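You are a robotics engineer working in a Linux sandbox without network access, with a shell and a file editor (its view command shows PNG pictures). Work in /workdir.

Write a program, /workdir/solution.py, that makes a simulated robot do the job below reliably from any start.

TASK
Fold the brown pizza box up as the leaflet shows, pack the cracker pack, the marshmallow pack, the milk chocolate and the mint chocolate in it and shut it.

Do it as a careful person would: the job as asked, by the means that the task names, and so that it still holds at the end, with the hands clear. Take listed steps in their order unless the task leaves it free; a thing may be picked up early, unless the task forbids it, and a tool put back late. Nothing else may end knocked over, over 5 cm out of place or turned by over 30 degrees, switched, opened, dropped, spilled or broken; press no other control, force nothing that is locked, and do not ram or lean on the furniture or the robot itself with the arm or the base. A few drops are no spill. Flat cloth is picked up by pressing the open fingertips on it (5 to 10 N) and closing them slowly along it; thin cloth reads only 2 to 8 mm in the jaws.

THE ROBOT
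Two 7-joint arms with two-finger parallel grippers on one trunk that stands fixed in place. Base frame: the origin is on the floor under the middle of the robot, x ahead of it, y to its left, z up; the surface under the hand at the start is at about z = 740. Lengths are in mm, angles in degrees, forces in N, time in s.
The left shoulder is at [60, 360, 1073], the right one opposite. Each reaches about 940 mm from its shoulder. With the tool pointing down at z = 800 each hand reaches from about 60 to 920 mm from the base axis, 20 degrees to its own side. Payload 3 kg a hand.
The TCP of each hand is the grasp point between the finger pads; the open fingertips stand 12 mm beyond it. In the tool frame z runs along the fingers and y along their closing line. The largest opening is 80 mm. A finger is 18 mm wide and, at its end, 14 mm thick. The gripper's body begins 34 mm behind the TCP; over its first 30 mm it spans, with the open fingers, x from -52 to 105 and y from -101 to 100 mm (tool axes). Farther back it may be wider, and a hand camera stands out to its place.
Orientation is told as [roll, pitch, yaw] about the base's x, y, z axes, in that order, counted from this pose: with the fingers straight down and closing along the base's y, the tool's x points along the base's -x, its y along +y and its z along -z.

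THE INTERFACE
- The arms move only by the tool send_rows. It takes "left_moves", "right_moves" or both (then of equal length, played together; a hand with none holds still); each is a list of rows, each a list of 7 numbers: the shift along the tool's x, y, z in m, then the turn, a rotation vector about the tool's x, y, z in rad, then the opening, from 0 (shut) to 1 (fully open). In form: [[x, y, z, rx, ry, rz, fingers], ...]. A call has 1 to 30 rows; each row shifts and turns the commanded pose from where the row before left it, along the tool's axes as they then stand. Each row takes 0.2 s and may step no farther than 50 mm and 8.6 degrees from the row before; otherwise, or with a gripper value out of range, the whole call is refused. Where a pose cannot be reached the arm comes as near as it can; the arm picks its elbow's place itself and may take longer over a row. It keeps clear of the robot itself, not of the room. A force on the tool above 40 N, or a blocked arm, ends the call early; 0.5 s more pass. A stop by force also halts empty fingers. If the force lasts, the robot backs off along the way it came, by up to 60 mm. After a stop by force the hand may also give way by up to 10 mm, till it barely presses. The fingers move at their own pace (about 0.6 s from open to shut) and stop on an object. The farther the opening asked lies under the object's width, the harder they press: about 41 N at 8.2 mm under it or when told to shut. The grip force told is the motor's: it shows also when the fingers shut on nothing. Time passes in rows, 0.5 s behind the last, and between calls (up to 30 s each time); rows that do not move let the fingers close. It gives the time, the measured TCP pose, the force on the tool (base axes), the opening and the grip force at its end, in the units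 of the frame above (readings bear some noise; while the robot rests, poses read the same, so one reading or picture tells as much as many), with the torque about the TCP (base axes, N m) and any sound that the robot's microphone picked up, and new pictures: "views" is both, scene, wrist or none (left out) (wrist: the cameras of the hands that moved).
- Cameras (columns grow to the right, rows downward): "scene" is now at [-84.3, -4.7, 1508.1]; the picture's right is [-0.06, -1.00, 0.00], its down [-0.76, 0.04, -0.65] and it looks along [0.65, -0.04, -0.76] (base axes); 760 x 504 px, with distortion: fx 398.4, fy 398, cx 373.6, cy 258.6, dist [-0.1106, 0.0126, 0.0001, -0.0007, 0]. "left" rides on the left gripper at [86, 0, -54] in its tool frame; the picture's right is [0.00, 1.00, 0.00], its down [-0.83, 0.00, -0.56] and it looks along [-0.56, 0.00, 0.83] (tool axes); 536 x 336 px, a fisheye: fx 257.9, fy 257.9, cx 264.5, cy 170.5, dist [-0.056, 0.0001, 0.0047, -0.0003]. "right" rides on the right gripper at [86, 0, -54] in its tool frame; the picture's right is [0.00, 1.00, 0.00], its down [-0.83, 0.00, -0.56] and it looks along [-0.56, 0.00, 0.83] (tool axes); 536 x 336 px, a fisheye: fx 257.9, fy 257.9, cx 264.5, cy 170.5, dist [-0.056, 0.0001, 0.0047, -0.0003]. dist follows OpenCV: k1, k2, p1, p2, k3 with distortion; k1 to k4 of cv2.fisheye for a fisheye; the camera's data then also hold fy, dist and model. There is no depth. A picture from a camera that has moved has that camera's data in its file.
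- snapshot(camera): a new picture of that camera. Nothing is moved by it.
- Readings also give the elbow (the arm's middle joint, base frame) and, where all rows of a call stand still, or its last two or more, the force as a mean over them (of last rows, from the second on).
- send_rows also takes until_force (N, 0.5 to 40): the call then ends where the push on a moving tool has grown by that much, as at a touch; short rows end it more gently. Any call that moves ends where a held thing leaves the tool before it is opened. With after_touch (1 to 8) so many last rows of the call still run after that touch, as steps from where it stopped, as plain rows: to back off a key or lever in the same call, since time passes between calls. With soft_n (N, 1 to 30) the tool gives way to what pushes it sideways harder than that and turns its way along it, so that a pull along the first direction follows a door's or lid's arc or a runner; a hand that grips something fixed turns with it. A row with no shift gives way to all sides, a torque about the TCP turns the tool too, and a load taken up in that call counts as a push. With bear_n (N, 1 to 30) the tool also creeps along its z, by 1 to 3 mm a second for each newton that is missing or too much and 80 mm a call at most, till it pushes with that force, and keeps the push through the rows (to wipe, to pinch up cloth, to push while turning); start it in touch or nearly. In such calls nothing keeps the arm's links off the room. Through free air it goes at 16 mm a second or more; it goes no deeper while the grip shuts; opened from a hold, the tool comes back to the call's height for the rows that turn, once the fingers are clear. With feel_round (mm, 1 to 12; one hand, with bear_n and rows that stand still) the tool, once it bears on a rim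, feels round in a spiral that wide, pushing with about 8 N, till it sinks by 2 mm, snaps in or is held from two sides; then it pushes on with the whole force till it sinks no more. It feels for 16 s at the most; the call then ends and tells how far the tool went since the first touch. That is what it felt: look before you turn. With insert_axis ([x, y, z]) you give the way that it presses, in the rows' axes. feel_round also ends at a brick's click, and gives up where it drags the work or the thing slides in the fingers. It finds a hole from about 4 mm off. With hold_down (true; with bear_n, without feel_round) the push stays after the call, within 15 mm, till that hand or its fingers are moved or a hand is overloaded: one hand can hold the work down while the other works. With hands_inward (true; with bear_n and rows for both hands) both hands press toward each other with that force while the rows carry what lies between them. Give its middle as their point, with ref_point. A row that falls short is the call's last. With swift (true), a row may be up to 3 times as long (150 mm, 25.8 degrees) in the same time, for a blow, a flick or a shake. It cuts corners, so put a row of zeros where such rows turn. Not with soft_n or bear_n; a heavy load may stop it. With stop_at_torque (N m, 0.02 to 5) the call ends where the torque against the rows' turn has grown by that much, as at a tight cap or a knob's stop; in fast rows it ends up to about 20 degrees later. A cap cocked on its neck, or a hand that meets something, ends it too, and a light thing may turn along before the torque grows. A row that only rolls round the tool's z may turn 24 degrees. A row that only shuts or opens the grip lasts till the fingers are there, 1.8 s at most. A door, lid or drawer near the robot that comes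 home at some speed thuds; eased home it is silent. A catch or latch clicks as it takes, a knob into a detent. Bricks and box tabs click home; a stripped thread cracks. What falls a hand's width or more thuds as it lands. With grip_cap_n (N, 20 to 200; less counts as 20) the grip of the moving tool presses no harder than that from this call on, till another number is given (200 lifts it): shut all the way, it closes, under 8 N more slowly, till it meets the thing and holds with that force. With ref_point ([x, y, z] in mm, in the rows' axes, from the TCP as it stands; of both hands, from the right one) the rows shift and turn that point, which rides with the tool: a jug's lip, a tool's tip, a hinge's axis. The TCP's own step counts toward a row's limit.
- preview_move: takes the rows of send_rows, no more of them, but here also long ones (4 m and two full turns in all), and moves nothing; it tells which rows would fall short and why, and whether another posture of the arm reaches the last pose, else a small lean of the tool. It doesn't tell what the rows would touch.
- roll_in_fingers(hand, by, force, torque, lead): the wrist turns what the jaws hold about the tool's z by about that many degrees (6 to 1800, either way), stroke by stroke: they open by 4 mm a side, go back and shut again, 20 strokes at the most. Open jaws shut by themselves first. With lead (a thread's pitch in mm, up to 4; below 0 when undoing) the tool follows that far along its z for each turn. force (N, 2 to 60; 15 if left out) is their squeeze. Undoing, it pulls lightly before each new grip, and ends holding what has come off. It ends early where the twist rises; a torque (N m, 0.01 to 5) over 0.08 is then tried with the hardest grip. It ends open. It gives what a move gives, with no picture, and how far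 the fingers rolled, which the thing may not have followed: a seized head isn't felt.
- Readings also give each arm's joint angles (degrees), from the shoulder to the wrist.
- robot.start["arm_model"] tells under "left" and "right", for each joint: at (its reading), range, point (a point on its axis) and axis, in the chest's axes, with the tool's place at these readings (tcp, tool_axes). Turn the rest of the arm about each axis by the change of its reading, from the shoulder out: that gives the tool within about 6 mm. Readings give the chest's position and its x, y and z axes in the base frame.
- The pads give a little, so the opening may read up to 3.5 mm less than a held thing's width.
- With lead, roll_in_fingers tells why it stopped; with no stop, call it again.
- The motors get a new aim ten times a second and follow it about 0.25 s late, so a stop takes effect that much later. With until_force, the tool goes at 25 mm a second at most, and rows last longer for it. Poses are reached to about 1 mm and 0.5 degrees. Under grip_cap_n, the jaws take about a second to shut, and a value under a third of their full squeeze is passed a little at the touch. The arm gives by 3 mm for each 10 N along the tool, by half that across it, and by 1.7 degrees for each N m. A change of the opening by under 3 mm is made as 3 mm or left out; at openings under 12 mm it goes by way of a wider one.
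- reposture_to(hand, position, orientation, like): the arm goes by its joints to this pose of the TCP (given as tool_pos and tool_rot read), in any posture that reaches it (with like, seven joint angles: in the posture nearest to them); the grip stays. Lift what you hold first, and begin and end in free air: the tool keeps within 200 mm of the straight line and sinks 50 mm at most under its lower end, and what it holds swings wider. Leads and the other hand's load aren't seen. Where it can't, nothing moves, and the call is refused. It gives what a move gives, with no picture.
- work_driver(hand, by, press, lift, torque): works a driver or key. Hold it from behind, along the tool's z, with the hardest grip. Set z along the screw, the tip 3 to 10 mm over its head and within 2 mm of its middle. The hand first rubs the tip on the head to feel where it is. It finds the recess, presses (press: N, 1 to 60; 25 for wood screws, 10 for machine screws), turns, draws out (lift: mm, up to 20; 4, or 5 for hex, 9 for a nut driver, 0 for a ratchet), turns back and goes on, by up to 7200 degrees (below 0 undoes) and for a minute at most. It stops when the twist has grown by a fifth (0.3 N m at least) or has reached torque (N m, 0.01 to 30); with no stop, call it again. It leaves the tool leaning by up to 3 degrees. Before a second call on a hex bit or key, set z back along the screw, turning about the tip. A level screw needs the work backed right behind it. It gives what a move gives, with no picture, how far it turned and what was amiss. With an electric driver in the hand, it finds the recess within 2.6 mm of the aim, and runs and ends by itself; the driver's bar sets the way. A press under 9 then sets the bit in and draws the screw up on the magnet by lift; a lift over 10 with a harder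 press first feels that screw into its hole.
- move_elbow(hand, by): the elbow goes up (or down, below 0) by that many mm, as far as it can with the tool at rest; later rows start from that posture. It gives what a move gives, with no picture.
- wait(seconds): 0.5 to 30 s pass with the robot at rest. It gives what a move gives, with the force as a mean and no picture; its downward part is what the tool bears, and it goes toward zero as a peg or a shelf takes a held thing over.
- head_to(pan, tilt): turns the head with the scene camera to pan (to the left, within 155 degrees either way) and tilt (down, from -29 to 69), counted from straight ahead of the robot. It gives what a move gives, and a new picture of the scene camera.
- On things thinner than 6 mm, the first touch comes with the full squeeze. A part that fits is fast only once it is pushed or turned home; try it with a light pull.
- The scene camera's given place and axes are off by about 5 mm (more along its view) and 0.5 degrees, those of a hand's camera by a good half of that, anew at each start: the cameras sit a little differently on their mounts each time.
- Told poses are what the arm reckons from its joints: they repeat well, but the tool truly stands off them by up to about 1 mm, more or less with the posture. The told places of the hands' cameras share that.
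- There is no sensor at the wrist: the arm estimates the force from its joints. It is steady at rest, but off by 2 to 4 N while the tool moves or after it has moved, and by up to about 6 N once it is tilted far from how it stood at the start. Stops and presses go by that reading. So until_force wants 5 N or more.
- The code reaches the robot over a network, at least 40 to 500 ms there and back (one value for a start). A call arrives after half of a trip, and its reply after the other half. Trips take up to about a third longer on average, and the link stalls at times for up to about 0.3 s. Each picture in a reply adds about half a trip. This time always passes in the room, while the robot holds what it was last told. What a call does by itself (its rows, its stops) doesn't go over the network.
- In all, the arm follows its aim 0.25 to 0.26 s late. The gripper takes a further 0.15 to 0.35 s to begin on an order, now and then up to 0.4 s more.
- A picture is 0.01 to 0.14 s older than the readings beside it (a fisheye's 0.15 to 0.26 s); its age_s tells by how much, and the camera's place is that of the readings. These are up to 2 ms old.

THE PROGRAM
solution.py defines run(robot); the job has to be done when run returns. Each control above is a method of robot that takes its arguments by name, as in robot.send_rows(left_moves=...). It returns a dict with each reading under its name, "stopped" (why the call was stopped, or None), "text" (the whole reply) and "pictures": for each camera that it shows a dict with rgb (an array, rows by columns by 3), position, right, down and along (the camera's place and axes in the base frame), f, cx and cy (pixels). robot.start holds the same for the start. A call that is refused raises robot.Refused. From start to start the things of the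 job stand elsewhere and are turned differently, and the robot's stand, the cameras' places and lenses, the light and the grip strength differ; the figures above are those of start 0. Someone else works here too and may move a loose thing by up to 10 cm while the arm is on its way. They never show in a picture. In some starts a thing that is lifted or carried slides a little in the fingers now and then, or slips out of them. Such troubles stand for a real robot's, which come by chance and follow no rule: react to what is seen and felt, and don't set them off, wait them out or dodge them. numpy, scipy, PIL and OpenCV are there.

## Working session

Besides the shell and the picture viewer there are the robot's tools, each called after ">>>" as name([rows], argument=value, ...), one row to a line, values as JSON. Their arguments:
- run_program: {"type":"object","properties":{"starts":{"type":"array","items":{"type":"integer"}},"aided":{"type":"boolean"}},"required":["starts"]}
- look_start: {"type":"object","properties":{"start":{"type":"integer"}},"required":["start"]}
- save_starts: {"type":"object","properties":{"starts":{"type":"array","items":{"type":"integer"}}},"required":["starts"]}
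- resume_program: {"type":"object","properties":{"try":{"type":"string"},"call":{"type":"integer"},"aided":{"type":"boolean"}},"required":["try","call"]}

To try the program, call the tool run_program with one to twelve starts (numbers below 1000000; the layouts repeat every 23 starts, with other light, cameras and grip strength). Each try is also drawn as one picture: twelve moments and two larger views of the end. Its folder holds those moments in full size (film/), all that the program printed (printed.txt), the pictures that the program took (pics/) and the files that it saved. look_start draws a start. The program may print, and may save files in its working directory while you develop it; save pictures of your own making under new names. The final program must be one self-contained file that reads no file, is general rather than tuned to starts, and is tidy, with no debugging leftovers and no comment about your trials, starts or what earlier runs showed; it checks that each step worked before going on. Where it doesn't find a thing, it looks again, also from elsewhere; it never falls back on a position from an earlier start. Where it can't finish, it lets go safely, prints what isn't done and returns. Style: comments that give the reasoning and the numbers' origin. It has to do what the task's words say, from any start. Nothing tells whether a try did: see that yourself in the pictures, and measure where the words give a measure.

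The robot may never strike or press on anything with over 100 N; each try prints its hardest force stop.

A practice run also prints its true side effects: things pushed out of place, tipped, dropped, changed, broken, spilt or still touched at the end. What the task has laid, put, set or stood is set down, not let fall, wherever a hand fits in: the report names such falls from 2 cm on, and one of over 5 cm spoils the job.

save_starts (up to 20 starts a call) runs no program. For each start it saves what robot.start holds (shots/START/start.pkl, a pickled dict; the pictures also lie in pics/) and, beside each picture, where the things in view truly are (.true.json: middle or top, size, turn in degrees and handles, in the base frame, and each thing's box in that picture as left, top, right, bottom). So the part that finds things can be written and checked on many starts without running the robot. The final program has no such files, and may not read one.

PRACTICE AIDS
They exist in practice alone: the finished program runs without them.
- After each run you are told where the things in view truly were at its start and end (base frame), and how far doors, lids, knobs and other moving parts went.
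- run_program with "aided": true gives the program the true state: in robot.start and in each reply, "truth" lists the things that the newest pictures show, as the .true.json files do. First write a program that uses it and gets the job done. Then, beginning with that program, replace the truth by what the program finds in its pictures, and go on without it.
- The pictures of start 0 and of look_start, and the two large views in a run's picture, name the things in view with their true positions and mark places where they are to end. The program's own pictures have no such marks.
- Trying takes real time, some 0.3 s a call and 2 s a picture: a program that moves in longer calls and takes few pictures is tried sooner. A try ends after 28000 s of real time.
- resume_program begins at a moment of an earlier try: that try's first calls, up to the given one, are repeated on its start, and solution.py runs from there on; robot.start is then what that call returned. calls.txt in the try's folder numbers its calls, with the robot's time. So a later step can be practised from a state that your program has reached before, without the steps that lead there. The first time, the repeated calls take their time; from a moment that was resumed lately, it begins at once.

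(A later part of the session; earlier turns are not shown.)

>>> run_program(starts=[100,101,102,103,104,105,106,107], aided=true)

```text
start 100: the program ran to its end; ended at 850 s after 397 calls; force stops 2, the hardest at 40 N; side effects: none; picture: runs/061_start100/film.png
truly, at the start (base frame, mm): brown pizza box middle [574.0, -74.0, 741.0], turned -132.0 degrees; cracker pack middle [624.0, 204.0, 751.0], turned -176.0 degrees; brown pizza box inside top [575.0, -75.0, 743.0], turned -132.0 degrees; marshmallow pack middle [767.0, 38.0, 752.0], turned 145.0 degrees; milk chocolate middle [710.0, 142.0, 748.0], turned -150.0 degrees; mint chocolate middle [826.0, 151.0, 748.0], turned 108.0 degrees; brown pizza box right back ear middle [586.0, -222.0, 741.0], turned to 0.0 degrees (shut 90.0, open 0.0); brown pizza box right lid wing middle [673.0, -285.0, 741.0], turned to 0.0 degrees (shut 90.0, open 0.0); brown pizza box back wall middle [655.0, -145.0, 741.0], turned to -0.0 degrees (shut 90.0, open 0.0); brown pizza box right side middle [505.0, -151.0, 741.0], turned to 0.0 degrees (shut 90.0, open 0.0); brown pizza box lid middle [732.0, -214.0, 741.0], turned to 0.0 degrees (shut 90.0, open 0.0); brown pizza box lid flap middle [806.0, -279.0, 741.0], turned to 0.0 degrees (shut 90.0, open 0.0); brown pizza box left back ear middle [723.0, -68.0, 741.0], turned to 0.0 degrees (shut 90.0, open 0.0); brown pizza box left lid wing middle [796.0, -146.0, 741.0], turned to 0.0 degrees (shut 90.0, open 0.0); brown pizza box right front ear middle [423.0, -78.0, 741.0], turned to -0.0 degrees (shut 90.0, open 0.0); brown pizza box left side middle [642.0, 4.0, 741.0], turned to 0.0 degrees (shut 90.0, open 0.0)
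truly, at the end (base frame, mm): brown pizza box middle [460.0, -95.0, 741.0], turned -89.0 degrees; brown pizza box inside top [462.0, -95.0, 743.0], turned -89.0 degrees; brown pizza box right lid wing middle [466.0, -169.0, 770.0], turned to 89.1 degrees (shut 90.0, open 0.0); brown pizza box right side middle [462.0, -174.0, 766.0], turned to 89.3 degrees (shut 90.0, open 0.0); brown pizza box lid middle [467.0, -95.0, 788.0], turned to 93.3 degrees (shut 90.0, open 0.0); brown pizza box wall top middle [379.0, -96.0, 790.0], turned to 86.5 degrees (shut 90.0, open 0.0); brown pizza box lid flap middle [387.0, -96.0, 768.0], turned to 86.4 degrees (shut 90.0, open 0.0); brown pizza box inner wall middle [383.0, -96.0, 766.0], turned to 92.7 degrees (shut 90.0, open 0.0); brown pizza box back wall middle [545.0, -93.0, 766.0], turned to 87.4 degrees (shut 90.0, open 0.0); brown pizza box front wall middle [376.0, -96.0, 766.0], turned to 89.4 degrees (shut 90.0, open 0.0)
truly, parts that move: brown pizza box right back ear turns from 90 (shut) to 0 (open) degrees: 0 at the start, -9.3 to 148.6 on the way, 89.5 at the end; brown pizza box right lid wing turns from 90 (shut) to 0 (open) degrees: 0 at the start, 0 to 155.2 on the way, 89.1 at the end; brown pizza box back wall turns from 90 (shut) to 0 (open) degrees: -0 at the start, -1.2 to 90.5 on the way, 87.4 at the end; brown pizza box right side turns from 90 (shut) to 0 (open) degrees: 0 at the start, 0 to 140.6 on the way, 89.3 at the end; brown pizza box lid turns from 90 (shut) to 0 (open) degrees: 0 at the start, -1 to 93.3 on the way, 93.3 at the end; brown pizza box lid flap turns from 90 (shut) to 0 (open) degrees: 0 at the start, 0 to 100.9 on the way, 86.4 at the end; brown pizza box left back ear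 turns from 90 (shut) to 0 (open) degrees: 0 at the start, -8.8 to 148.1 on the way, 89.5 at the end; brown pizza box left lid wing turns from 90 (shut) to 0 (open) degrees: 0 at the start, 0 to 170.3 on the way, 95.6 at the end
survey 13 t22; set_out 81 t146; 84 ['feel_table'] stopped in row 9 (right hand): the force on the tool passed 
fold_sides 115 t234; fold_ears 149 t311; 181 ['roll_in'] stopped in row 4 (left hand): the held thing left the tool; 
fold_front 194 t408; 221 ['push_over'] stopped (left hand): the force on the tool passed its limit 
fold_wings 249 t530; fold_flap 285 t608; pack 352 t746; shut 393 t837; The box is folded, packed and shut.
let_go 395 t842;

start 101: the program ran to its end; ended at 930 s after 407 calls; force stops 1, the hardest at 40 N; side effects: none; picture: runs/061_start101/film.png
truly, at the start (base frame, mm): brown pizza box middle [547.0, -148.0, 741.0], turned -144.0 degrees; cracker pack middle [915.0, -170.0, 751.0], turned -159.0 degrees; brown pizza box inside top [548.0, -149.0, 743.0], turned -144.0 degrees; marshmallow pack middle [836.0, -78.0, 752.0], turned -6.0 degrees; milk chocolate middle [663.0, -15.0, 748.0], turned -29.0 degrees; mint chocolate middle [708.0, 114.0, 748.0], turned -8.0 degrees; brown pizza box left front ear middle [567.0, 1.0, 741.0], turned to -0.0 degrees (shut 90.0, open 0.0); brown pizza box inner wall middle [452.0, -16.0, 741.0], turned to -0.0 degrees (shut 90.0, open 0.0); brown pizza box wall top middle [468.0, -38.0, 741.0], turned to -0.0 degrees (shut 90.0, open 0.0); brown pizza box front wall middle [484.0, -60.0, 741.0], turned to -0.0 degrees (shut 90.0, open 0.0); brown pizza box back wall middle [610.0, -236.0, 741.0], turned to -0.0 degrees (shut 90.0, open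 0.0); brown pizza box right back ear middle [525.0, -295.0, 741.0], turned to 0.0 degrees (shut 90.0, open 0.0); brown pizza box left side middle [631.0, -88.0, 741.0], turned to 0.0 degrees (shut 90.0, open 0.0); brown pizza box right lid wing middle [595.0, -377.0, 741.0], turned to 0.0 degrees (shut 90.0, open 0.0); brown pizza box lid middle [669.0, -320.0, 741.0], turned to 0.0 degrees (shut 90.0, open 0.0); brown pizza box right side middle [463.0, -208.0, 741.0], turned to 0.0 degrees (shut 90.0, open 0.0)
truly, at the end (base frame, mm): brown pizza box inside top [478.0, -173.0, 743.0], turned -90.0 degrees; brown pizza box right lid wing middle [481.0, -248.0, 770.0], turned to 88.5 degrees (shut 90.0, open 0.0); brown pizza box right side middle [477.0, -252.0, 766.0], turned to 89.3 degrees (shut 90.0, open 0.0); brown pizza box lid middle [483.0, -173.0, 789.0], turned to 93.1 degrees (shut 90.0, open 0.0); brown pizza box wall top middle [395.0, -173.0, 790.0], turned to 85.8 degrees (shut 90.0, open 0.0); brown pizza box lid flap middle [403.0, -173.0, 769.0], turned to 86.5 degrees (shut 90.0, open 0.0); brown pizza box inner wall middle [399.0, -173.0, 766.0], turned to 93.3 degrees (shut 90.0, open 0.0); brown pizza box front wall middle [392.0, -173.0, 766.0], turned to 89.4 degrees (shut 90.0, open 0.0); brown pizza box back wall middle [561.0, -172.0, 766.0], turned to 87.4 degrees (shut 90.0, open 0.0); brown pizza box left lid wing middle [480.0, -98.0, 770.0], turned to 88.3 degrees (shut 90.0, open 0.0); brown pizza box left side middle [476.0, -94.0, 766.0], turned to 89.3 degrees (shut 90.0, open 0.0)
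truly, parts that move: brown pizza box left front ear turns from 90 (shut) to 0 (open) degrees: -0 at the start, -8.1 to 147.5 on the way, 89.6 at the end; brown pizza box inner wall turns from 90 (shut) to 0 (open) degrees: -0 at the start, -0.1 to 107.8 on the way, 93.3 at the end; brown pizza box wall top turns from 90 (shut) to 0 (open) degrees: -0 at the start, -0 to 98.2 on the way, 85.8 at the end; brown pizza box front wall turns from 90 (shut) to 0 (open) degrees: -0 at the start, -0 to 91 on the way, 89.4 at the end; brown pizza box back wall turns from 90 (shut) to 0 (open) degrees: -0 at the start, -1.2 to 90.5 on the way, 87.4 at the end; brown pizza box right back ear turns from 90 (shut) to 0 (open) degrees: 0 at the start, -9.4 to 147.3 on the way, 89.5 at the end; brown pizza box left side turns from 90 (shut) to 0 (open) degrees: 0 at the start, 0 to 140.1 on the way, 89.3 at the end; brown pizza box right lid wing turns from 90 (shut) to 0 (open) degrees: 0 at the start, 0 to 153.5 on the way, 88.5 at the end
survey 13 t23; 99 ['feel_table'] stopped in row 8 (right hand): the force on the tool passed 
set_out 112 t226; fold_sides 143 t315; fold_ears 177 t398; 208 ['roll_in'] stopped in row 3 (left hand): the held thing left the tool; 
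210 ['roll_in'] stopped in row 4 (left hand): the held thing left the tool; 
fold_front 223 t504; fold_wings 259 t590; fold_flap 295 t671; pack 362 t818; shut 403 t916; The box is folded, packed and shut.
let_go 405 t922;

start 102: the program ran to its end; ended at 752 s after 381 calls; force stops 0; side effects: none; picture: runs/061_start102/film.png
truly, at the start (base frame, mm): brown pizza box middle [507.0, -164.0, 741.0], turned -113.0 degrees; cracker pack middle [822.0, 71.0, 751.0], turned 51.0 degrees; brown pizza box inside top [509.0, -164.0, 743.0], turned -113.0 degrees; marshmallow pack middle [701.0, 135.0, 752.0], turned -178.0 degrees; milk chocolate middle [547.0, 24.0, 748.0], turned -66.0 degrees; mint chocolate middle [528.0, 121.0, 748.0], turned -133.0 degrees; brown pizza box back wall middle [607.0, -206.0, 741.0], turned to -0.0 degrees (shut 90.0, open 0.0); brown pizza box right side middle [467.0, -259.0, 741.0], turned to 0.0 degrees (shut 90.0, open 0.0); brown pizza box right back ear middle [566.0, -300.0, 741.0], turned to 0.0 degrees (shut 90.0, open 0.0); brown pizza box left side middle [547.0, -68.0, 741.0], turned to -0.0 degrees (shut 90.0, open 0.0); brown pizza box left back ear middle [646.0, -110.0, 741.0], turned to 0.0 degrees (shut 90.0, open 0.0); brown pizza box lid middle [702.0, -245.0, 741.0], turned to 0.0 degrees (shut 90.0, open 0.0); brown pizza box front wall middle [407.0, -122.0, 741.0], turned to -0.0 degrees (shut 90.0, open 0.0); brown pizza box right lid wing middle [668.0, -332.0, 741.0], turned to 0.0 degrees (shut 90.0, open 0.0); brown pizza box right front ear middle [366.0, -216.0, 741.0], turned to -0.0 degrees (shut 90.0, open 0.0); brown pizza box wall top middle [382.0, -111.0, 741.0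], turned to -0.0 degrees (shut 90.0, open 0.0)
truly, at the end (base frame, mm): brown pizza box inside top [450.0, -121.0, 743.0], turned -89.0 degrees; brown pizza box right lid wing middle [454.0, -196.0, 769.0], turned to 88.3 degrees (shut 90.0, open 0.0); brown pizza box right side middle [450.0, -200.0, 766.0], turned to 89.4 degrees (shut 90.0, open 0.0); brown pizza box lid middle [456.0, -121.0, 788.0], turned to 93.8 degrees (shut 90.0, open 0.0); brown pizza box wall top middle [367.0, -122.0, 790.0], turned to 83.9 degrees (shut 90.0, open 0.0); brown pizza box back wall middle [534.0, -120.0, 766.0], turned to 87.4 degrees (shut 90.0, open 0.0); brown pizza box lid flap middle [376.0, -122.0, 767.0], turned to 85.9 degrees (shut 90.0, open 0.0); brown pizza box inner wall middle [371.0, -122.0, 767.0], turned to 95.2 degrees (shut 90.0, open 0.0); brown pizza box front wall middle [364.0, -122.0, 766.0], turned to 89.4 degrees (shut 90.0, open 0.0); brown pizza box left lid wing middle [452.0, -46.0, 769.0], turned to 88.2 degrees (shut 90.0, open 0.0)
truly, parts that move: brown pizza box back wall turns from 90 (shut) to 0 (open) degrees: -0 at the start, -1.2 to 90.5 on the way, 87.4 at the end; brown pizza box right side turns from 90 (shut) to 0 (open) degrees: 0 at the start, 0 to 139.3 on the way, 89.4 at the end; brown pizza box right back ear turns from 90 (shut) to 0 (open) degrees: 0 at the start, -6.8 to 147.8 on the way, 89.6 at the end; brown pizza box left side turns from 90 (shut) to 0 (open) degrees: -0 at the start, -0 to 139.8 on the way, 89.4 at the end; brown pizza box left back ear turns from 90 (shut) to 0 (open) degrees: 0 at the start, -7.8 to 148.5 on the way, 89.6 at the end; brown pizza box lid turns from 90 (shut) to 0 (open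) degrees: 0 at the start, -1 to 93.8 on the way, 93.8 at the end; brown pizza box front wall turns from 90 (shut) to 0 (open) degrees: -0 at the start, -0 to 91.2 on the way, 89.4 at the end; brown pizza box right lid wing turns from 90 (shut) to 0 (open) degrees: 0 at the start, 0 to 154.6 on the way, 88.3 at the end
survey 13 t19; set_out 78 t138; fold_sides 110 t216; fold_ears 144 t288; 176 ['roll_in'] stopped in row 4 (left hand): the held thing left the tool; 
fold_front 196 t392; fold_wings 232 t465; fold_flap 269 t534; pack 336 t657; shut 377 t739; The box is folded, packed and shut.
let_go 379 t744;

start 103: the program ran to its end; ended at 814 s after 420 calls; force stops 0; side effects: none; picture: runs/061_start103/film.png
truly, at the start (base frame, mm): brown pizza box middle [598.0, -233.0, 741.0], turned -173.0 degrees; cracker pack middle [876.0, -17.0, 751.0], turned -52.0 degrees; brown pizza box inside top [598.0, -234.0, 743.0], turned -173.0 degrees; marshmallow pack middle [692.0, 80.0, 752.0], turned 121.0 degrees; milk chocolate middle [865.0, -150.0, 748.0], turned -175.0 degrees; mint chocolate middle [776.0, -96.0, 748.0], turned 95.0 degrees; brown pizza box right back ear middle [510.0, -353.0, 741.0], turned to 0.0 degrees (shut 90.0, open 0.0); brown pizza box right side middle [496.0, -246.0, 741.0], turned to 0.0 degrees (shut 90.0, open 0.0); brown pizza box back wall middle [612.0, -340.0, 741.0], turned to -0.0 degrees (shut 90.0, open 0.0); brown pizza box right lid wing middle [534.0, -457.0, 741.0], turned to 0.0 degrees (shut 90.0, open 0.0); brown pizza box right front ear middle [482.0, -137.0, 741.0], turned to -0.0 degrees (shut 90.0, open 0.0); brown pizza box inner wall middle [577.0, -71.0, 741.0], turned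 to -0.0 degrees (shut 90.0, open 0.0); brown pizza box lid middle [625.0, -442.0, 741.0], turned to -0.0 degrees (shut 90.0, open 0.0); brown pizza box front wall middle [584.0, -125.0, 741.0], turned to -0.0 degrees (shut 90.0, open 0.0); brown pizza box wall top middle [580.0, -98.0, 741.0], turned to -0.0 degrees (shut 90.0, open 0.0); brown pizza box left back ear middle [714.0, -326.0, 741.0], turned to 0.0 degrees (shut 90.0, open 0.0)
truly, at the end (base frame, mm): brown pizza box inside top [474.0, -176.0, 743.0], turned -90.0 degrees; brown pizza box right lid wing middle [477.0, -251.0, 769.0], turned to 88.3 degrees (shut 90.0, open 0.0); brown pizza box right side middle [472.0, -256.0, 766.0], turned to 89.4 degrees (shut 90.0, open 0.0); brown pizza box lid middle [480.0, -176.0, 788.0], turned to 93.7 degrees (shut 90.0, open 0.0); brown pizza box wall top middle [392.0, -176.0, 790.0], turned to 87.3 degrees (shut 90.0, open 0.0); brown pizza box lid flap middle [400.0, -176.0, 767.0], turned to 85.9 degrees (shut 90.0, open 0.0); brown pizza box inner wall middle [395.0, -176.0, 766.0], turned to 91.8 degrees (shut 90.0, open 0.0); brown pizza box front wall middle [388.0, -176.0, 766.0], turned to 89.4 degrees (shut 90.0, open 0.0); brown pizza box back wall middle [558.0, -177.0, 766.0], turned to 87.4 degrees (shut 90.0, open 0.0); brown pizza box left lid wing middle [478.0, -101.0, 769.0], turned to 88.7 degrees (shut 90.0, open 0.0); brown pizza box left side middle [473.0, -97.0, 766.0], turned to 89.4 degrees (shut 90.0, open 0.0)
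truly, parts that move: brown pizza box right back ear turns from 90 (shut) to 0 (open) degrees: 0 at the start, -6.8 to 148.4 on the way, 89.5 at the end; brown pizza box right side turns from 90 (shut) to 0 (open) degrees: 0 at the start, 0 to 139.2 on the way, 89.4 at the end; brown pizza box back wall turns from 90 (shut) to 0 (open) degrees: -0 at the start, -1 to 90.5 on the way, 87.4 at the end; brown pizza box right lid wing turns from 90 (shut) to 0 (open) degrees: 0 at the start, 0 to 154.3 on the way, 88.3 at the end; brown pizza box right front ear turns from 90 (shut) to 0 (open) degrees: -0 at the start, -6.7 to 148.3 on the way, 89.6 at the end; brown pizza box inner wall turns from 90 (shut) to 0 (open) degrees: -0 at the start, -0.1 to 108.9 on the way, 91.8 at the end; brown pizza box lid turns from 90 (shut) to 0 (open) degrees: -0 at the start, -1.2 to 93.7 on the way, 93.7 at the end; brown pizza box front wall turns from 90 (shut) to 0 (open) degrees: -0 at the start, -0 to 91.4 on the way, 89.4 at the end
survey 13 t19; set_out 122 t215; fold_sides 155 t296; fold_ears 189 t366; 221 ['roll_in'] stopped in row 4 (left hand): the held thing left the tool; 
fold_front 234 t455; fold_wings 270 t527; fold_flap 306 t594; pack 375 t717; shut 416 t803; The box is folded, packed and shut.
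let_go 418 t808;

start 104: the program ran to its end; ended at 956 s after 494 calls; force stops 0; side effects: none; picture: runs/061_start104/film.png
truly, at the start (base frame, mm): brown pizza box middle [554.0, -113.0, 741.0], turned -139.0 degrees; cracker pack middle [813.0, -21.0, 751.0], turned -138.0 degrees; brown pizza box inside top [555.0, -115.0, 743.0], turned -139.0 degrees; marshmallow pack middle [694.0, 20.0, 752.0], turned -173.0 degrees; milk chocolate middle [639.0, 167.0, 748.0], turned -98.0 degrees; mint chocolate middle [547.0, 111.0, 748.0], turned -155.0 degrees; brown pizza box right side middle [476.0, -181.0, 741.0], turned to 0.0 degrees (shut 90.0, open 0.0); brown pizza box right back ear middle [547.0, -262.0, 741.0], turned to 0.0 degrees (shut 90.0, open 0.0); brown pizza box right front ear middle [404.0, -98.0, 741.0], turned to -0.0 degrees (shut 90.0, open 0.0); brown pizza box back wall middle [625.0, -195.0, 741.0], turned to -0.0 degrees (shut 90.0, open 0.0); brown pizza box front wall middle [483.0, -32.0, 741.0], turned to -0.0 degrees (shut 90.0, open 0.0); brown pizza box wall top middle [465.0, -11.0, 741.0], turned to -0.0 degrees (shut 90.0, open 0.0); brown pizza box right lid wing middle [624.0, -336.0, 741.0], turned to 0.0 degrees (shut 90.0, open 0.0); brown pizza box inner wall middle [447.0, 9.0, 741.0], turned to 0.0 degrees (shut 90.0, open 0.0); brown pizza box left side middle [632.0, -46.0, 741.0], turned to 0.0 degrees (shut 90.0, open 0.0); brown pizza box lid middle [692.0, -273.0, 741.0], turned to 0.0 degrees (shut 90.0, open 0.0)
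truly, at the end (base frame, mm): brown pizza box inside top [436.0, -78.0, 743.0], turned -90.0 degrees; brown pizza box right lid wing middle [439.0, -153.0, 769.0], turned to 88.0 degrees (shut 90.0, open 0.0); brown pizza box right side middle [434.0, -157.0, 766.0], turned to 89.4 degrees (shut 90.0, open 0.0); brown pizza box lid middle [441.0, -78.0, 788.0], turned to 93.6 degrees (shut 90.0, open 0.0); brown pizza box wall top middle [353.0, -78.0, 790.0], turned to 86.5 degrees (shut 90.0, open 0.0); brown pizza box back wall middle [519.0, -78.0, 766.0], turned to 87.4 degrees (shut 90.0, open 0.0); brown pizza box lid flap middle [361.0, -78.0, 767.0], turned to 86.1 degrees (shut 90.0, open 0.0); brown pizza box inner wall middle [357.0, -78.0, 766.0], turned to 92.6 degrees (shut 90.0, open 0.0); brown pizza box front wall middle [350.0, -78.0, 766.0], turned to 89.4 degrees (shut 90.0, open 0.0); leaflet middle [862.0, -431.0, 873.0], turned -135.0 degrees
truly, parts that move: brown pizza box right side turns from 90 (shut) to 0 (open) degrees: 0 at the start, 0 to 139.8 on the way, 89.4 at the end; brown pizza box right back ear turns from 90 (shut) to 0 (open) degrees: 0 at the start, -7.7 to 148.5 on the way, 89.5 at the end; brown pizza box right front ear turns from 90 (shut) to 0 (open) degrees: -0 at the start, -7.4 to 148.5 on the way, 89.6 at the end; brown pizza box back wall turns from 90 (shut) to 0 (open) degrees: -0 at the start, -1.1 to 90.5 on the way, 87.4 at the end; brown pizza box front wall turns from 90 (shut) to 0 (open) degrees: -0 at the start, -0 to 91.2 on the way, 89.4 at the end; brown pizza box wall top turns from 90 (shut) to 0 (open) degrees: -0 at the start, -0 to 97.4 on the way, 86.5 at the end; brown pizza box right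 lid wing turns from 90 (shut) to 0 (open) degrees: 0 at the start, 0 to 152.7 on the way, 88 at the end; brown pizza box inner wall turns from 90 (shut) to 0 (open) degrees: 0 at the start, 0 to 107.1 on the way, 92.6 at the end
survey 13 t20; set_out 111 t197; fold_sides 143 t278; fold_ears 177 t349; 209 ['roll_in'] stopped in row 4 (left hand): the held thing left the tool; 
fold_front 222 t441; fold_wings 258 t516; fold_flap 295 t584; 359 ['lay_in'] stopped in row 12 (left hand): the held thing left the tool;
The milk chocolate slipped out.
408 ['lay_in'] stopped in row 5 (left hand): the held thing left the tool; 
The mint chocolate slipped out.
pack 449 t858; shut 490 t944; The box is folded, packed and shut.
let_go 492 t949;

start 105: the program ran to its end; ended at 716 s after 358 calls; force stops 0; side effects: none; picture: runs/061_start105/film.png
truly, at the start (base frame, mm): brown pizza box middle [542.0, -115.0, 741.0], turned -142.0 degrees; cracker pack middle [821.0, -51.0, 751.0], turned -45.0 degrees; brown pizza box inside top [543.0, -116.0, 743.0], turned -142.0 degrees; marshmallow pack middle [721.0, 11.0, 752.0], turned -46.0 degrees; milk chocolate middle [679.0, 158.0, 748.0], turned -72.0 degrees; mint chocolate middle [565.0, 131.0, 748.0], turned -14.0 degrees; brown pizza box back wall middle [609.0, -200.0, 741.0], turned to -0.0 degrees (shut 90.0, open 0.0); brown pizza box right back ear middle [528.0, -263.0, 741.0], turned to 0.0 degrees (shut 90.0, open 0.0); brown pizza box lid middle [673.0, -280.0, 741.0], turned to 0.0 degrees (shut 90.0, open 0.0); brown pizza box right lid wing middle [602.0, -341.0, 741.0], turned to 0.0 degrees (shut 90.0, open 0.0); brown pizza box right side middle [461.0, -179.0, 741.0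], turned to 0.0 degrees (shut 90.0, open 0.0); brown pizza box left back ear middle [690.0, -135.0, 741.0], turned to 0.0 degrees (shut 90.0, open 0.0); brown pizza box left lid wing middle [748.0, -225.0, 741.0], turned to 0.0 degrees (shut 90.0, open 0.0); brown pizza box left side middle [623.0, -51.0, 741.0], turned to 0.0 degrees (shut 90.0, open 0.0); brown pizza box lid flap middle [734.0, -358.0, 741.0], turned to 0.0 degrees (shut 90.0, open 0.0); brown pizza box front wall middle [475.0, -30.0, 741.0], turned to -0.0 degrees (shut 90.0, open 0.0)
truly, at the end (base frame, mm): brown pizza box middle [434.0, -75.0, 741.0], turned -89.0 degrees; brown pizza box inside top [436.0, -75.0, 743.0], turned -89.0 degrees; brown pizza box right lid wing middle [439.0, -150.0, 771.0], turned to 88.2 degrees (shut 90.0, open 0.0); brown pizza box right side middle [435.0, -155.0, 766.0], turned to 89.2 degrees (shut 90.0, open 0.0); brown pizza box lid middle [441.0, -75.0, 790.0], turned to 92.5 degrees (shut 90.0, open 0.0); brown pizza box wall top middle [353.0, -76.0, 790.0], turned to 87.1 degrees (shut 90.0, open 0.0); brown pizza box back wall middle [519.0, -75.0, 766.0], turned to 87.3 degrees (shut 90.0, open 0.0); brown pizza box lid flap middle [361.0, -76.0, 770.0], turned to 87.1 degrees (shut 90.0, open 0.0); brown pizza box inner wall middle [357.0, -76.0, 766.0], turned to 92.0 degrees (shut 90.0, open 0.0); brown pizza box front wall middle [350.0, -76.0, 766.0], turned to 89.4 degrees (shut 90.0, open 0.0)
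truly, parts that move: brown pizza box back wall turns from 90 (shut) to 0 (open) degrees: -0 at the start, -1.1 to 90.5 on the way, 87.3 at the end; brown pizza box right back ear turns from 90 (shut) to 0 (open) degrees: 0 at the start, -7.1 to 148 on the way, 89.4 at the end; brown pizza box lid turns from 90 (shut) to 0 (open) degrees: 0 at the start, -1 to 92.5 on the way, 92.5 at the end; brown pizza box right lid wing turns from 90 (shut) to 0 (open) degrees: 0 at the start, 0 to 153.9 on the way, 88.2 at the end; brown pizza box right side turns from 90 (shut) to 0 (open) degrees: 0 at the start, 0 to 139.5 on the way, 89.2 at the end; brown pizza box left back ear turns from 90 (shut) to 0 (open) degrees: 0 at the start, -7.8 to 147.7 on the way, 89.4 at the end; brown pizza box left lid wing turns from 90 (shut) to 0 (open) degrees: 0 at the start, 0 to 155.9 on the way, 88.8 at the end; brown pizza box left side turns from 90 (shut) to 0 (open) degrees: 0 at the start, 0 to 139.8 on the way, 89.2 at the end
survey 13 t20; set_out 64 t109; fold_sides 95 t190; fold_ears 129 t260; 161 ['roll_in'] stopped in row 4 (left hand): the held thing left the tool; 
fold_front 174 t351; fold_wings 210 t423; fold_flap 246 t491; pack 313 t618; shut 354 t704; The box is folded, packed and shut.
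let_go 356 t708;

start 106: the program ran to its end; ended at 847 s after 423 calls; force stops 0; side effects: none; picture: runs/061_start106/film.png
truly, at the start (base frame, mm): brown pizza box middle [569.0, -70.0, 741.0], turned -130.0 degrees; cracker pack middle [890.0, -42.0, 751.0], turned -56.0 degrees; brown pizza box inside top [571.0, -71.0, 743.0], turned -130.0 degrees; marshmallow pack middle [777.0, 57.0, 752.0], turned 53.0 degrees; milk chocolate middle [828.0, 152.0, 748.0], turned 162.0 degrees; mint chocolate middle [763.0, 221.0, 748.0], turned -29.0 degrees; brown pizza box right back ear middle [585.0, -218.0, 741.0], turned to 0.0 degrees (shut 90.0, open 0.0); brown pizza box right lid wing middle [672.0, -280.0, 741.0], turned to 0.0 degrees (shut 90.0, open 0.0); brown pizza box right side middle [503.0, -149.0, 741.0], turned to 0.0 degrees (shut 90.0, open 0.0); brown pizza box back wall middle [652.0, -140.0, 741.0], turned to -0.0 degrees (shut 90.0, open 0.0); brown pizza box lid middle [730.0, -207.0, 741.0], turned to 0.0 degrees (shut 90.0, open 0.0); brown pizza box left front ear middle [552.0, 79.0, 741.0], turned to -0.0 degrees (shut 90.0, open 0.0); brown pizza box inner wall middle [446.0, 35.0, 741.0], turned to -0.0 degrees (shut 90.0, open 0.0); brown pizza box wall top middle [466.0, 18.0, 741.0], turned to -0.0 degrees (shut 90.0, open 0.0); brown pizza box lid flap middle [805.0, -271.0, 741.0], turned to 0.0 degrees (shut 90.0, open 0.0); brown pizza box front wall middle [487.0, 0.0, 741.0], turned to -0.0 degrees (shut 90.0, open 0.0)
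truly, at the end (base frame, mm): brown pizza box inside top [481.0, -112.0, 743.0], turned -89.0 degrees; brown pizza box right side middle [480.0, -191.0, 766.0], turned to 89.4 degrees (shut 90.0, open 0.0); brown pizza box right lid wing middle [484.0, -187.0, 769.0], turned to 89.4 degrees (shut 90.0, open 0.0); brown pizza box lid middle [486.0, -112.0, 788.0], turned to 93.7 degrees (shut 90.0, open 0.0); brown pizza box wall top middle [398.0, -113.0, 790.0], turned to 86.5 degrees (shut 90.0, open 0.0); brown pizza box lid flap middle [406.0, -113.0, 767.0], turned to 86.0 degrees (shut 90.0, open 0.0); brown pizza box inner wall middle [402.0, -113.0, 766.0], turned to 92.6 degrees (shut 90.0, open 0.0); brown pizza box front wall middle [395.0, -113.0, 766.0], turned to 89.4 degrees (shut 90.0, open 0.0); brown pizza box back wall middle [564.0, -111.0, 766.0], turned to 87.4 degrees (shut 90.0, open 0.0)
truly, parts that move: brown pizza box right back ear turns from 90 (shut) to 0 (open) degrees: 0 at the start, -9 to 148.1 on the way, 89.6 at the end; brown pizza box right lid wing turns from 90 (shut) to 0 (open) degrees: 0 at the start, 0 to 156.4 on the way, 89.4 at the end; brown pizza box right side turns from 90 (shut) to 0 (open) degrees: 0 at the start, 0 to 140.4 on the way, 89.4 at the end; brown pizza box back wall turns from 90 (shut) to 0 (open) degrees: -0 at the start, -1.1 to 90.5 on the way, 87.4 at the end; brown pizza box lid turns from 90 (shut) to 0 (open) degrees: 0 at the start, -1.2 to 93.7 on the way, 93.7 at the end; brown pizza box left front ear turns from 90 (shut) to 0 (open) degrees: -0 at the start, -7.8 to 147.8 on the way, 89.6 at the end; brown pizza box inner wall turns from 90 (shut) to 0 (open) degrees: -0 at the start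, -0 to 108.4 on the way, 92.6 at the end; brown pizza box wall top turns from 90 (shut) to 0 (open) degrees: -0 at the start, -0 to 98.8 on the way, 86.5 at the end
survey 13 t22; set_out 93 t166; fold_sides 124 t247; fold_ears 158 t319; 189 ['roll_in'] stopped in row 4 (left hand): the held thing left the tool; 
fold_front 203 t412; fold_wings 238 t488; fold_flap 275 t559; pack 378 t749; shut 419 t835; The box is folded, packed and shut.
let_go 421 t840;

start 107: the program ran to its end; ended at 748 s after 375 calls; force stops 0; side effects: none; picture: runs/061_start107/film.png
truly, at the start (base frame, mm): brown pizza box middle [518.0, -94.0, 741.0], turned -110.0 degrees; cracker pack middle [852.0, 61.0, 751.0], turned 169.0 degrees; brown pizza box inside top [520.0, -95.0, 743.0], turned -110.0 degrees; marshmallow pack middle [705.0, 227.0, 752.0], turned -7.0 degrees; milk chocolate middle [610.0, 123.0, 748.0], turned -18.0 degrees; mint chocolate middle [694.0, 71.0, 748.0], turned 69.0 degrees; brown pizza box right back ear middle [584.0, -228.0, 741.0], turned to 0.0 degrees (shut 90.0, open 0.0); brown pizza box right lid wing middle [688.0, -255.0, 741.0], turned to 0.0 degrees (shut 90.0, open 0.0); brown pizza box back wall middle [620.0, -131.0, 741.0], turned to -0.0 degrees (shut 90.0, open 0.0); brown pizza box lid middle [717.0, -167.0, 741.0], turned to 0.0 degrees (shut 90.0, open 0.0); brown pizza box right side middle [483.0, -191.0, 741.0], turned to 0.0 degrees (shut 90.0, open 0.0); brown pizza box lid flap middle [809.0, -200.0, 741.0], turned to 0.0 degrees (shut 90.0, open 0.0); brown pizza box left front ear middle [450.0, 40.0, 741.0], turned to -0.0 degrees (shut 90.0, open 0.0); brown pizza box left lid wing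 middle [751.0, -80.0, 741.0], turned to 0.0 degrees (shut 90.0, open 0.0); brown pizza box left side middle [553.0, 3.0, 741.0], turned to 0.0 degrees (shut 90.0, open 0.0); brown pizza box left back ear middle [654.0, -35.0, 741.0], turned to 0.0 degrees (shut 90.0, open 0.0)
truly, at the end (base frame, mm): brown pizza box inside top [465.0, -98.0, 743.0], turned -91.0 degrees; brown pizza box right side middle [462.0, -178.0, 766.0], turned to 89.5 degrees (shut 90.0, open 0.0); brown pizza box right lid wing middle [466.0, -174.0, 768.0], turned to 88.3 degrees (shut 90.0, open 0.0); brown pizza box lid middle [470.0, -99.0, 787.0], turned to 94.4 degrees (shut 90.0, open 0.0); brown pizza box wall top middle [382.0, -97.0, 790.0], turned to 85.5 degrees (shut 90.0, open 0.0); brown pizza box back wall middle [548.0, -100.0, 766.0], turned to 87.5 degrees (shut 90.0, open 0.0); brown pizza box inner wall middle [386.0, -97.0, 766.0], turned to 93.6 degrees (shut 90.0, open 0.0); brown pizza box lid flap middle [390.0, -97.0, 765.0], turned to 85.3 degrees (shut 90.0, open 0.0); brown pizza box front wall middle [379.0, -97.0, 766.0], turned to 89.4 degrees (shut 90.0, open 0.0)
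truly, parts that move: brown pizza box right back ear turns from 90 (shut) to 0 (open) degrees: 0 at the start, -7.1 to 147.9 on the way, 89.6 at the end; brown pizza box right lid wing turns from 90 (shut) to 0 (open) degrees: 0 at the start, 0 to 153.8 on the way, 88.3 at the end; brown pizza box back wall turns from 90 (shut) to 0 (open) degrees: -0 at the start, -1.2 to 90.5 on the way, 87.5 at the end; brown pizza box lid turns from 90 (shut) to 0 (open) degrees: 0 at the start, -0.7 to 94.4 on the way, 94.4 at the end; brown pizza box right side turns from 90 (shut) to 0 (open) degrees: 0 at the start, 0 to 139.5 on the way, 89.5 at the end; brown pizza box lid flap turns from 90 (shut) to 0 (open) degrees: 0 at the start, 0 to 103.3 on the way, 85.3 at the end; brown pizza box left front ear turns from 90 (shut) to 0 (open) degrees: -0 at the start, -7.2 to 147.7 on the way, 89.6 at the end; brown pizza box left lid wing turns from 90 (shut) to 0 (open) degrees: 0 at the start, 0 to 153.5 on the way, 88.1 at the end
survey 13 t20; set_out 79 t129; fold_sides 111 t210; fold_ears 145 t283; 177 ['roll_in'] stopped in row 4 (left hand): the held thing left the tool; 
fold_front 190 t378; fold_wings 225 t450; fold_flap 263 t525; pack 330 t651; shut 371 t736; The box is folded, packed and shut.
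let_go 373 t741;
```

```bash
cd /workdir && awk '/>> fold_wings/,/>> fold_flap/' runs/061_start100/log.txt | sed -e 's/ est .*//' | cut -c1-190 | head -90
```

```text
  >> fold_wings
    >> fold_pair wing
      >> keep_place
      >> raise_rims
195 t412 L7R7 | [-126, 227, 74] F[-1, 0, 2] o0.0 | [126, 226, 74] F[-1, -1, 2] o0.0 
        >> feel_table
196 t414 L3R3 | [-126, 227, 18] F[-1, 0, 1] o0.0 | [126, 226, 17] F[-1, 0, 2] o0.0 
197 t416 L9R9 | [-126, 227, 13] F[-3, 0, 3] o0.0 | [126, 226, 13] F[0, 1, 4] o0.0 
        >> buckle
198 t418 L2R2 | [-125, 227, 13] F[-1, 0, 2] o0.0 | [125, 226, 14] F[0, 1, 1] o0.0 
199 t420 L7R7 | [-122, 227, 13] F[-6, 0, 2] o0.0 | [122, 226, 14] F[3, 0, 1] o0.0 
200 t421 L2R2 | [-122, 227, 13] F[-9, 0, 3] o0.0 | [122, 226, 14] F[6, 0, 2] o0.0 
201 t422 L1R1 | [-122, 227, 13] F[-10, 0, 3] o0.0 | [122, 226, 14] F[7, 0, 2] o0.0 
202 t424 L5R5 | [-121, 228, 20] F[-9, 0, 0] o0.0 | [123, 227, 21] F[7, 0, -1] o0.0 
203 t426 L7R7 | [-120, 229, 20] F[-17, 1, 0] o0.0 | [123, 227, 21] F[15, 1, 1] o0.0 
204 t428 L4R4 | [-120, 230, 19] F[-21, 1, 0] o0.0 | [123, 227, 21] F[19, 1, 1] o0.0 
205 t429 L2R2 | [-120, 230, 19] F[-22, 1, -1] o0.0 | [123, 227, 22] F[22, 0, 2] o0.0 
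206 t430 L1R1 | [-119, 230, 18] F[-23, 1, -1] o0.0 | [123, 227, 22] F[22, 1, 2] o0.0 
207 t431 L1R1 | [-120, 230, 19] F[-25, 1, -1] o0.0 | [123, 228, 22] F[24, 1, 2] o0.0 
208 t436 L20R20 | [-103, 230, 48] F[-12, 1, 9] o0.0 | [104, 228, 49] F[11, 0, 10] o0.0 
209 t438 L6R6 | [-115, 227, 36] F[1, 0, 1] o0.0 | [116, 226, 36] F[-2, 0, 2] o0.0 
210 t439 L3R3 | [-122, 226, 40] F[1, 0, 0] o0.0 | [122, 226, 40] F[-2, 1, 0] o0.0 
211 t441 L2R2 | [-128, 227, 36] F[0, 0, 1] o0.0 | [129, 226, 36] F[-2, 1, 2] o0.0 
212 t443 L6R6 | [-120, 227, 17] F[-2, 0, 0] o0.0 | [121, 226, 17] F[1, 1, 0] o0.0 
213 t444 L3R3 | [-119, 226, 22] F[-3, 0, 0] o0.0 | [119, 227, 23] F[1, 1, 0] o0.0 
        >> push_over left
214 t451 L30 | [-60, 227, 30] F[-5, 0, 2] o0.0 | [121, 227, 23] F[5, 1, 4] o0.0 
215 t452 L3 | [-57, 227, 25] F[-4, -1, 3] o0.0 | [121, 227, 23] F[4, 2, 3] o0.0 
216 t456 wait  | [-57, 227, 25] F[-3, -1, 3] o0.0 | [120, 227, 23] F[4, 2, 3] o0.0 
217 t459 L9 | [-83, 227, 43] F[-1, 0, 1] o0.0 | [119, 226, 22] F[2, 1, 0] o0.0 
218 t461 L7 | [-85, 227, 16] F[-2, -1, 0] o0.0 | [119, 226, 23] F[3, 1, 1] o0.0 
        >> push_over right
      MOVED brown pizza box [496, -109, 741] [498, -95, 751] since 218 tilt 7
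219 t468 R30 | [-96, 231, 16] F[-27, -2, 4] o0.0 | [76, 229, 31] F[29, 2, 5] o0.0 
220 t469 R3 | [-97, 232, 16] F[-30, -1, 5] o0.0 | [74, 229, 26] F[30, 1, 4] o0.0 
      MOVED brown pizza box [498, -93, 748] [493, -83, 752] since 220 tilt 7
221 t473 wait  | [-87, 230, 23] F[-2, 1, 3] o9.7 | [62, 228, 25] F[0, 2, -1] o0.0 stopped (left hand): the force on the tool passed its limit at 40 N (the re
      MOVED brown pizza box [493, -83, 752] [493, -82, 742] since 221 tilt 0
222 t475 R9 | [-87, 229, 22] F[-1, 1, 2] o0.0 | [88, 227, 44] F[-1, 1, 0] o0.0 
223 t478 R7 | [-87, 229, 22] F[-2, 0, 3] o0.0 | [90, 227, 18] F[0, 0, 2] o0.0 
224 t480 L8R8 | [-130, 229, 30] F[0, -1, -1] o0.0 | [133, 227, 28] F[-1, -1, 0] o0.0 
225 t481 L2R2 | [-130, 229, 108] F[0, 0, 2] o0.0 | [132, 227, 106] F[-1, 1, 1] o0.0 
      >> rims_stand
        >> look
226 t482 L1R1 | [-130, 229, 126] F[0, 0, 1] o0.0 | [133, 228, 122] F[0, 1, -1] o0.0 
227 t485 L6R6 | [-132, 44, 238] F[0, 0, -1] o79.4 | [132, 42, 235] F[-1, 1, 0] o79.9 
228 t487 reposture_to left | [-130, 40, 232] F[-1, 0, 0] o79.4 | [133, 42, 235] F[-1, 1, 0] o79.9 [-33, 34, 75, 118, -39, 59, -21] 
229 t488 reposture_to right | [-130, 40, 232] F[-1, 0, 0] o79.4 | [129, 40, 232] F[1, 1, 1] o79.9 [-72, 27, 89, 132, -34, 53, -58] 
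230 snapshot left
231 snapshot right
          >> locate
231 t488 ['fold_wings'] box [493, -82, -83] err [-1.4, 0.0, -1.1] share [0.63, 0.36] true {'right back ear': 84, 'right side': 89, 'left back ear': 87, 'right front ear': 90, 'left side': 89
        >> measure left wing
      measured left wing 93 q 0.59
      -> left wing 94
        >> measure right wing
      measured right wing 42 q 0.65
      -> right wing 41
      >> keep_place
      >> raise_rims
232 t494 L7R7 | [-127, 227, 74] F[-2, 0, 0] o0.0 | [128, 227, 72] F[-2, -2, 2] o0.0 
        >> feel_table
233 t496 L3R3 | [-126, 228, 18] F[-1, 0, 0] o0.0 | [129, 227, 18] F[-1, 0, 2] o0.0 
234 t498 L9R9 | [-126, 228, 13] F[-1, 0, 0] o0.0 | [128, 227, 13] F[0, -2, 7] o0.0 
235 t501 L10 | [-85, 228, 15] F[-2, 0, 1] o0.0 | [128, 227, 13] F[0, -2, 6] o0.0 
236 t503 R6 | [-85, 228, 15] F[-2, 1, 1] o0.0 | [118, 227, 24] F[1, 1, 1] o0.0 
237 t505 R3 | [-85, 228, 15] F[-2, 1, 1] o0.0 | [114, 227, 29] F[-1, 0, -1] o0.0 
        >> push_over right
238 t511 R29 | [-86, 228, 16] F[-6, 1, 2] o0.0 | [60, 228, 24] F[3, 0, 4] o0.0 
239 t515 wait  | [-86, 228, 16] F[-6, 1, 2] o0.0 | [60, 228, 24] F[3, 0, 4] o0.0 
240 t518 R9 | [-84, 228, 16] F[-2, 0, 1] o0.0 | [85, 227, 41] F[1, -1, 0] o0.0 
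241 t520 R7 | [-84, 228, 16] F[-1, 0, 1] o0.0 | [87, 227, 15] F[0, 0, 1] o0.0 
242 t522 L8R8 | [-128, 228, 24] F[-1, 0, 1] o0.0 | [130, 227, 23] F[-2, 1, -1] o0.0 
243 t524 L2R2 | [-128, 227, 102] F[-1, 1, 0] o0.0 | [130, 227, 101] F[1, 0, 0] o0.0 
      >> rims_stand
        >> look
244 t525 L1R1 | [-128, 228, 121] F[-1, 0, 0] o0.0 | [130, 227, 118] F[-2, 0, -1] o0.0 
245 t527 L6R6 | [-130, 40, 232] F[0, 0, 1] o79.9 | [129, 40, 232] F[-1, 0, 0] o79.7 
246 t528 reposture_to left | [-130, 40, 232] F[0, 0, 1] o79.9 | [129, 40, 232] F[0, 0, 0] o79.7 [-40, 33, 80, 122, -40, 58, -22] 
247 t530 reposture_to right | [-130, 40, 232] F[0, 1, 1] o79.9 | [130, 40, 232] F[-1, 0, 0] o79.7 [-68, 26, 88, 131, -34, 53, -56] 
248 snapshot left
249 snapshot right
          >> locate
249 t530 ['fold_wings'] box [493, -81, -83] err [-0.2, -1.0, -0.1] share [0.67] true {'right back ear': 84, 'right side': 89, 'left back ear': 87, 'right front ear': 90, 'left side': 89, 'le
        >> measure left wing
      measured left wing 96 q 0.6
      -> left wing 95
        >> measure right wing
      measured right wing 87 q 0.63
      -> right wing 88
```

```bash
cd /workdir && for s in 106 104; do echo == $s; awk '/>> pack/,/>> shut/' runs/061_start$s/log.txt | grep -E "move_pack|lay_aside|lay_in|MOVED|!!|find_packs|held" | cut -c1-150; done
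```

```text
== 106
    >> move_pack cracker pack
      MOVED cracker pack [805, 122, 751] [828, 51, 751] since 279 tilt 0
        >> find_packs
      >> lay_aside cracker pack
      MOVED cracker pack [829, 52, 756] [756, 45, 756] since 301 tilt 0
    >> move_pack cracker pack
      >> lay_in cracker pack
      MOVED cracker pack [754, 44, 751] [754, 44, 815] since 318 tilt 0
      MOVED cracker pack [754, 44, 815] [527, -111, 816] since 319 tilt 0
      MOVED cracker pack [527, -111, 816] [527, -111, 754] since 320 tilt 0
    >> move_pack marshmallow pack
      >> lay_in marshmallow pack
      MOVED marshmallow pack [706, 139, 752] [706, 139, 817] since 335 tilt 0
      MOVED marshmallow pack [706, 139, 817] [452, -108, 817] since 336 tilt 0
      MOVED marshmallow pack [452, -108, 817] [452, -108, 756] since 337 tilt 0
    >> move_pack milk chocolate
      >> lay_in milk chocolate
      MOVED milk chocolate [817, 279, 748] [816, 279, 812] since 352 tilt 0
      MOVED milk chocolate [816, 279, 812] [526, -112, 810] since 353 tilt 0
      MOVED milk chocolate [526, -112, 810] [526, -111, 773] since 354 tilt 0
    >> move_pack mint chocolate
      >> lay_in mint chocolate
      MOVED mint chocolate [762, 220, 748] [762, 220, 812] since 368 tilt 0
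      MOVED mint chocolate [762, 220, 812] [455, -113, 812] since 369 tilt 0
      MOVED mint chocolate [455, -113, 812] [455, -112, 776] since 370 tilt 0
== 104
    >> move_pack cracker pack
      >> lay_in cracker pack
      MOVED cracker pack [758, 258, 751] [758, 258, 815] since 302 tilt 0
      MOVED cracker pack [758, 258, 815] [486, -79, 810] since 303 tilt 1
      MOVED cracker pack [486, -79, 810] [486, -80, 754] since 304 tilt 0
    >> move_pack marshmallow pack
      >> lay_in marshmallow pack
      MOVED marshmallow pack [809, 160, 752] [809, 160, 810] since 319 tilt 3
      MOVED marshmallow pack [809, 160, 810] [419, -76, 805] since 320 tilt 6
      MOVED marshmallow pack [419, -76, 805] [419, -77, 755] since 321 tilt 0
      >> lay_aside marshmallow pack
      MOVED marshmallow pack [419, -77, 755] [419, -77, 819] since 322 tilt 0
      MOVED marshmallow pack [419, -77, 819] [742, 151, 805] since 323 tilt 0
      MOVED marshmallow pack [742, 151, 805] [743, 152, 752] since 324 tilt 0
    >> move_pack marshmallow pack
      >> lay_in marshmallow pack
      MOVED marshmallow pack [743, 152, 752] [743, 152, 816] since 340 tilt 0
      MOVED marshmallow pack [743, 152, 816] [420, -76, 816] since 341 tilt 0
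      MOVED marshmallow pack [420, -76, 816] [419, -76, 755] since 342 tilt 0
    >> move_pack milk chocolate
      >> lay_in milk chocolate
      MOVED milk chocolate [652, 183, 748] [651, 184, 811] since 357 tilt 0
      MOVED milk chocolate [651, 184, 811] [573, 55, 748] since 358 tilt 0
359 t714 L21 | [-113, 116, 82] F[-2, 0, 2] o17.6 | [324, 32, 300] F[-1, 1, 2] o80.0 stopped in row 12 (left hand): the held thing left the tool; the c
   !! lay_in Slip('the pack slipped out')
    >> move_pack milk chocolate
      >> lay_aside milk chocolate
      MOVED milk chocolate [574, 55, 754] [588, 61, 754] since 373 tilt 0
    >> move_pack milk chocolate
      >> lay_in milk chocolate
      MOVED milk chocolate [588, 61, 748] [588, 61, 812] since 390 tilt 0
      MOVED milk chocolate [588, 61, 812] [487, -78, 812] since 391 tilt 0
      MOVED milk chocolate [487, -78, 812] [486, -78, 773] since 392 tilt 0
    >> move_pack mint chocolate
      >> lay_in mint chocolate
      MOVED mint chocolate [559, 151, 748] [559, 151, 813] since 406 tilt 0
      MOVED mint chocolate [559, 151, 813] [521, 89, 748] since 407 tilt 0
408 t793 L11 | [-131, 54, 82] F[-1, 0, 0] o4.4 | [325, 32, 300] F[0, 0, 1] o80.0 stopped in row 5 (left hand): the held thing left the tool; the comma
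   !! lay_in Slip('the pack slipped out')
    >> move_pack mint chocolate
      >> lay_aside mint chocolate
      MOVED mint chocolate [521, 90, 754] [542, 95, 754] since 422 tilt 0
    >> move_pack mint chocolate
      >> lay_in mint chocolate
      MOVED mint chocolate [541, 96, 748] [540, 96, 812] since 439 tilt 0
      MOVED mint chocolate [540, 96, 812] [418, -75, 812] since 440 tilt 0
      MOVED mint chocolate [418, -75, 812] [417, -75, 776] since 441 tilt 0
```

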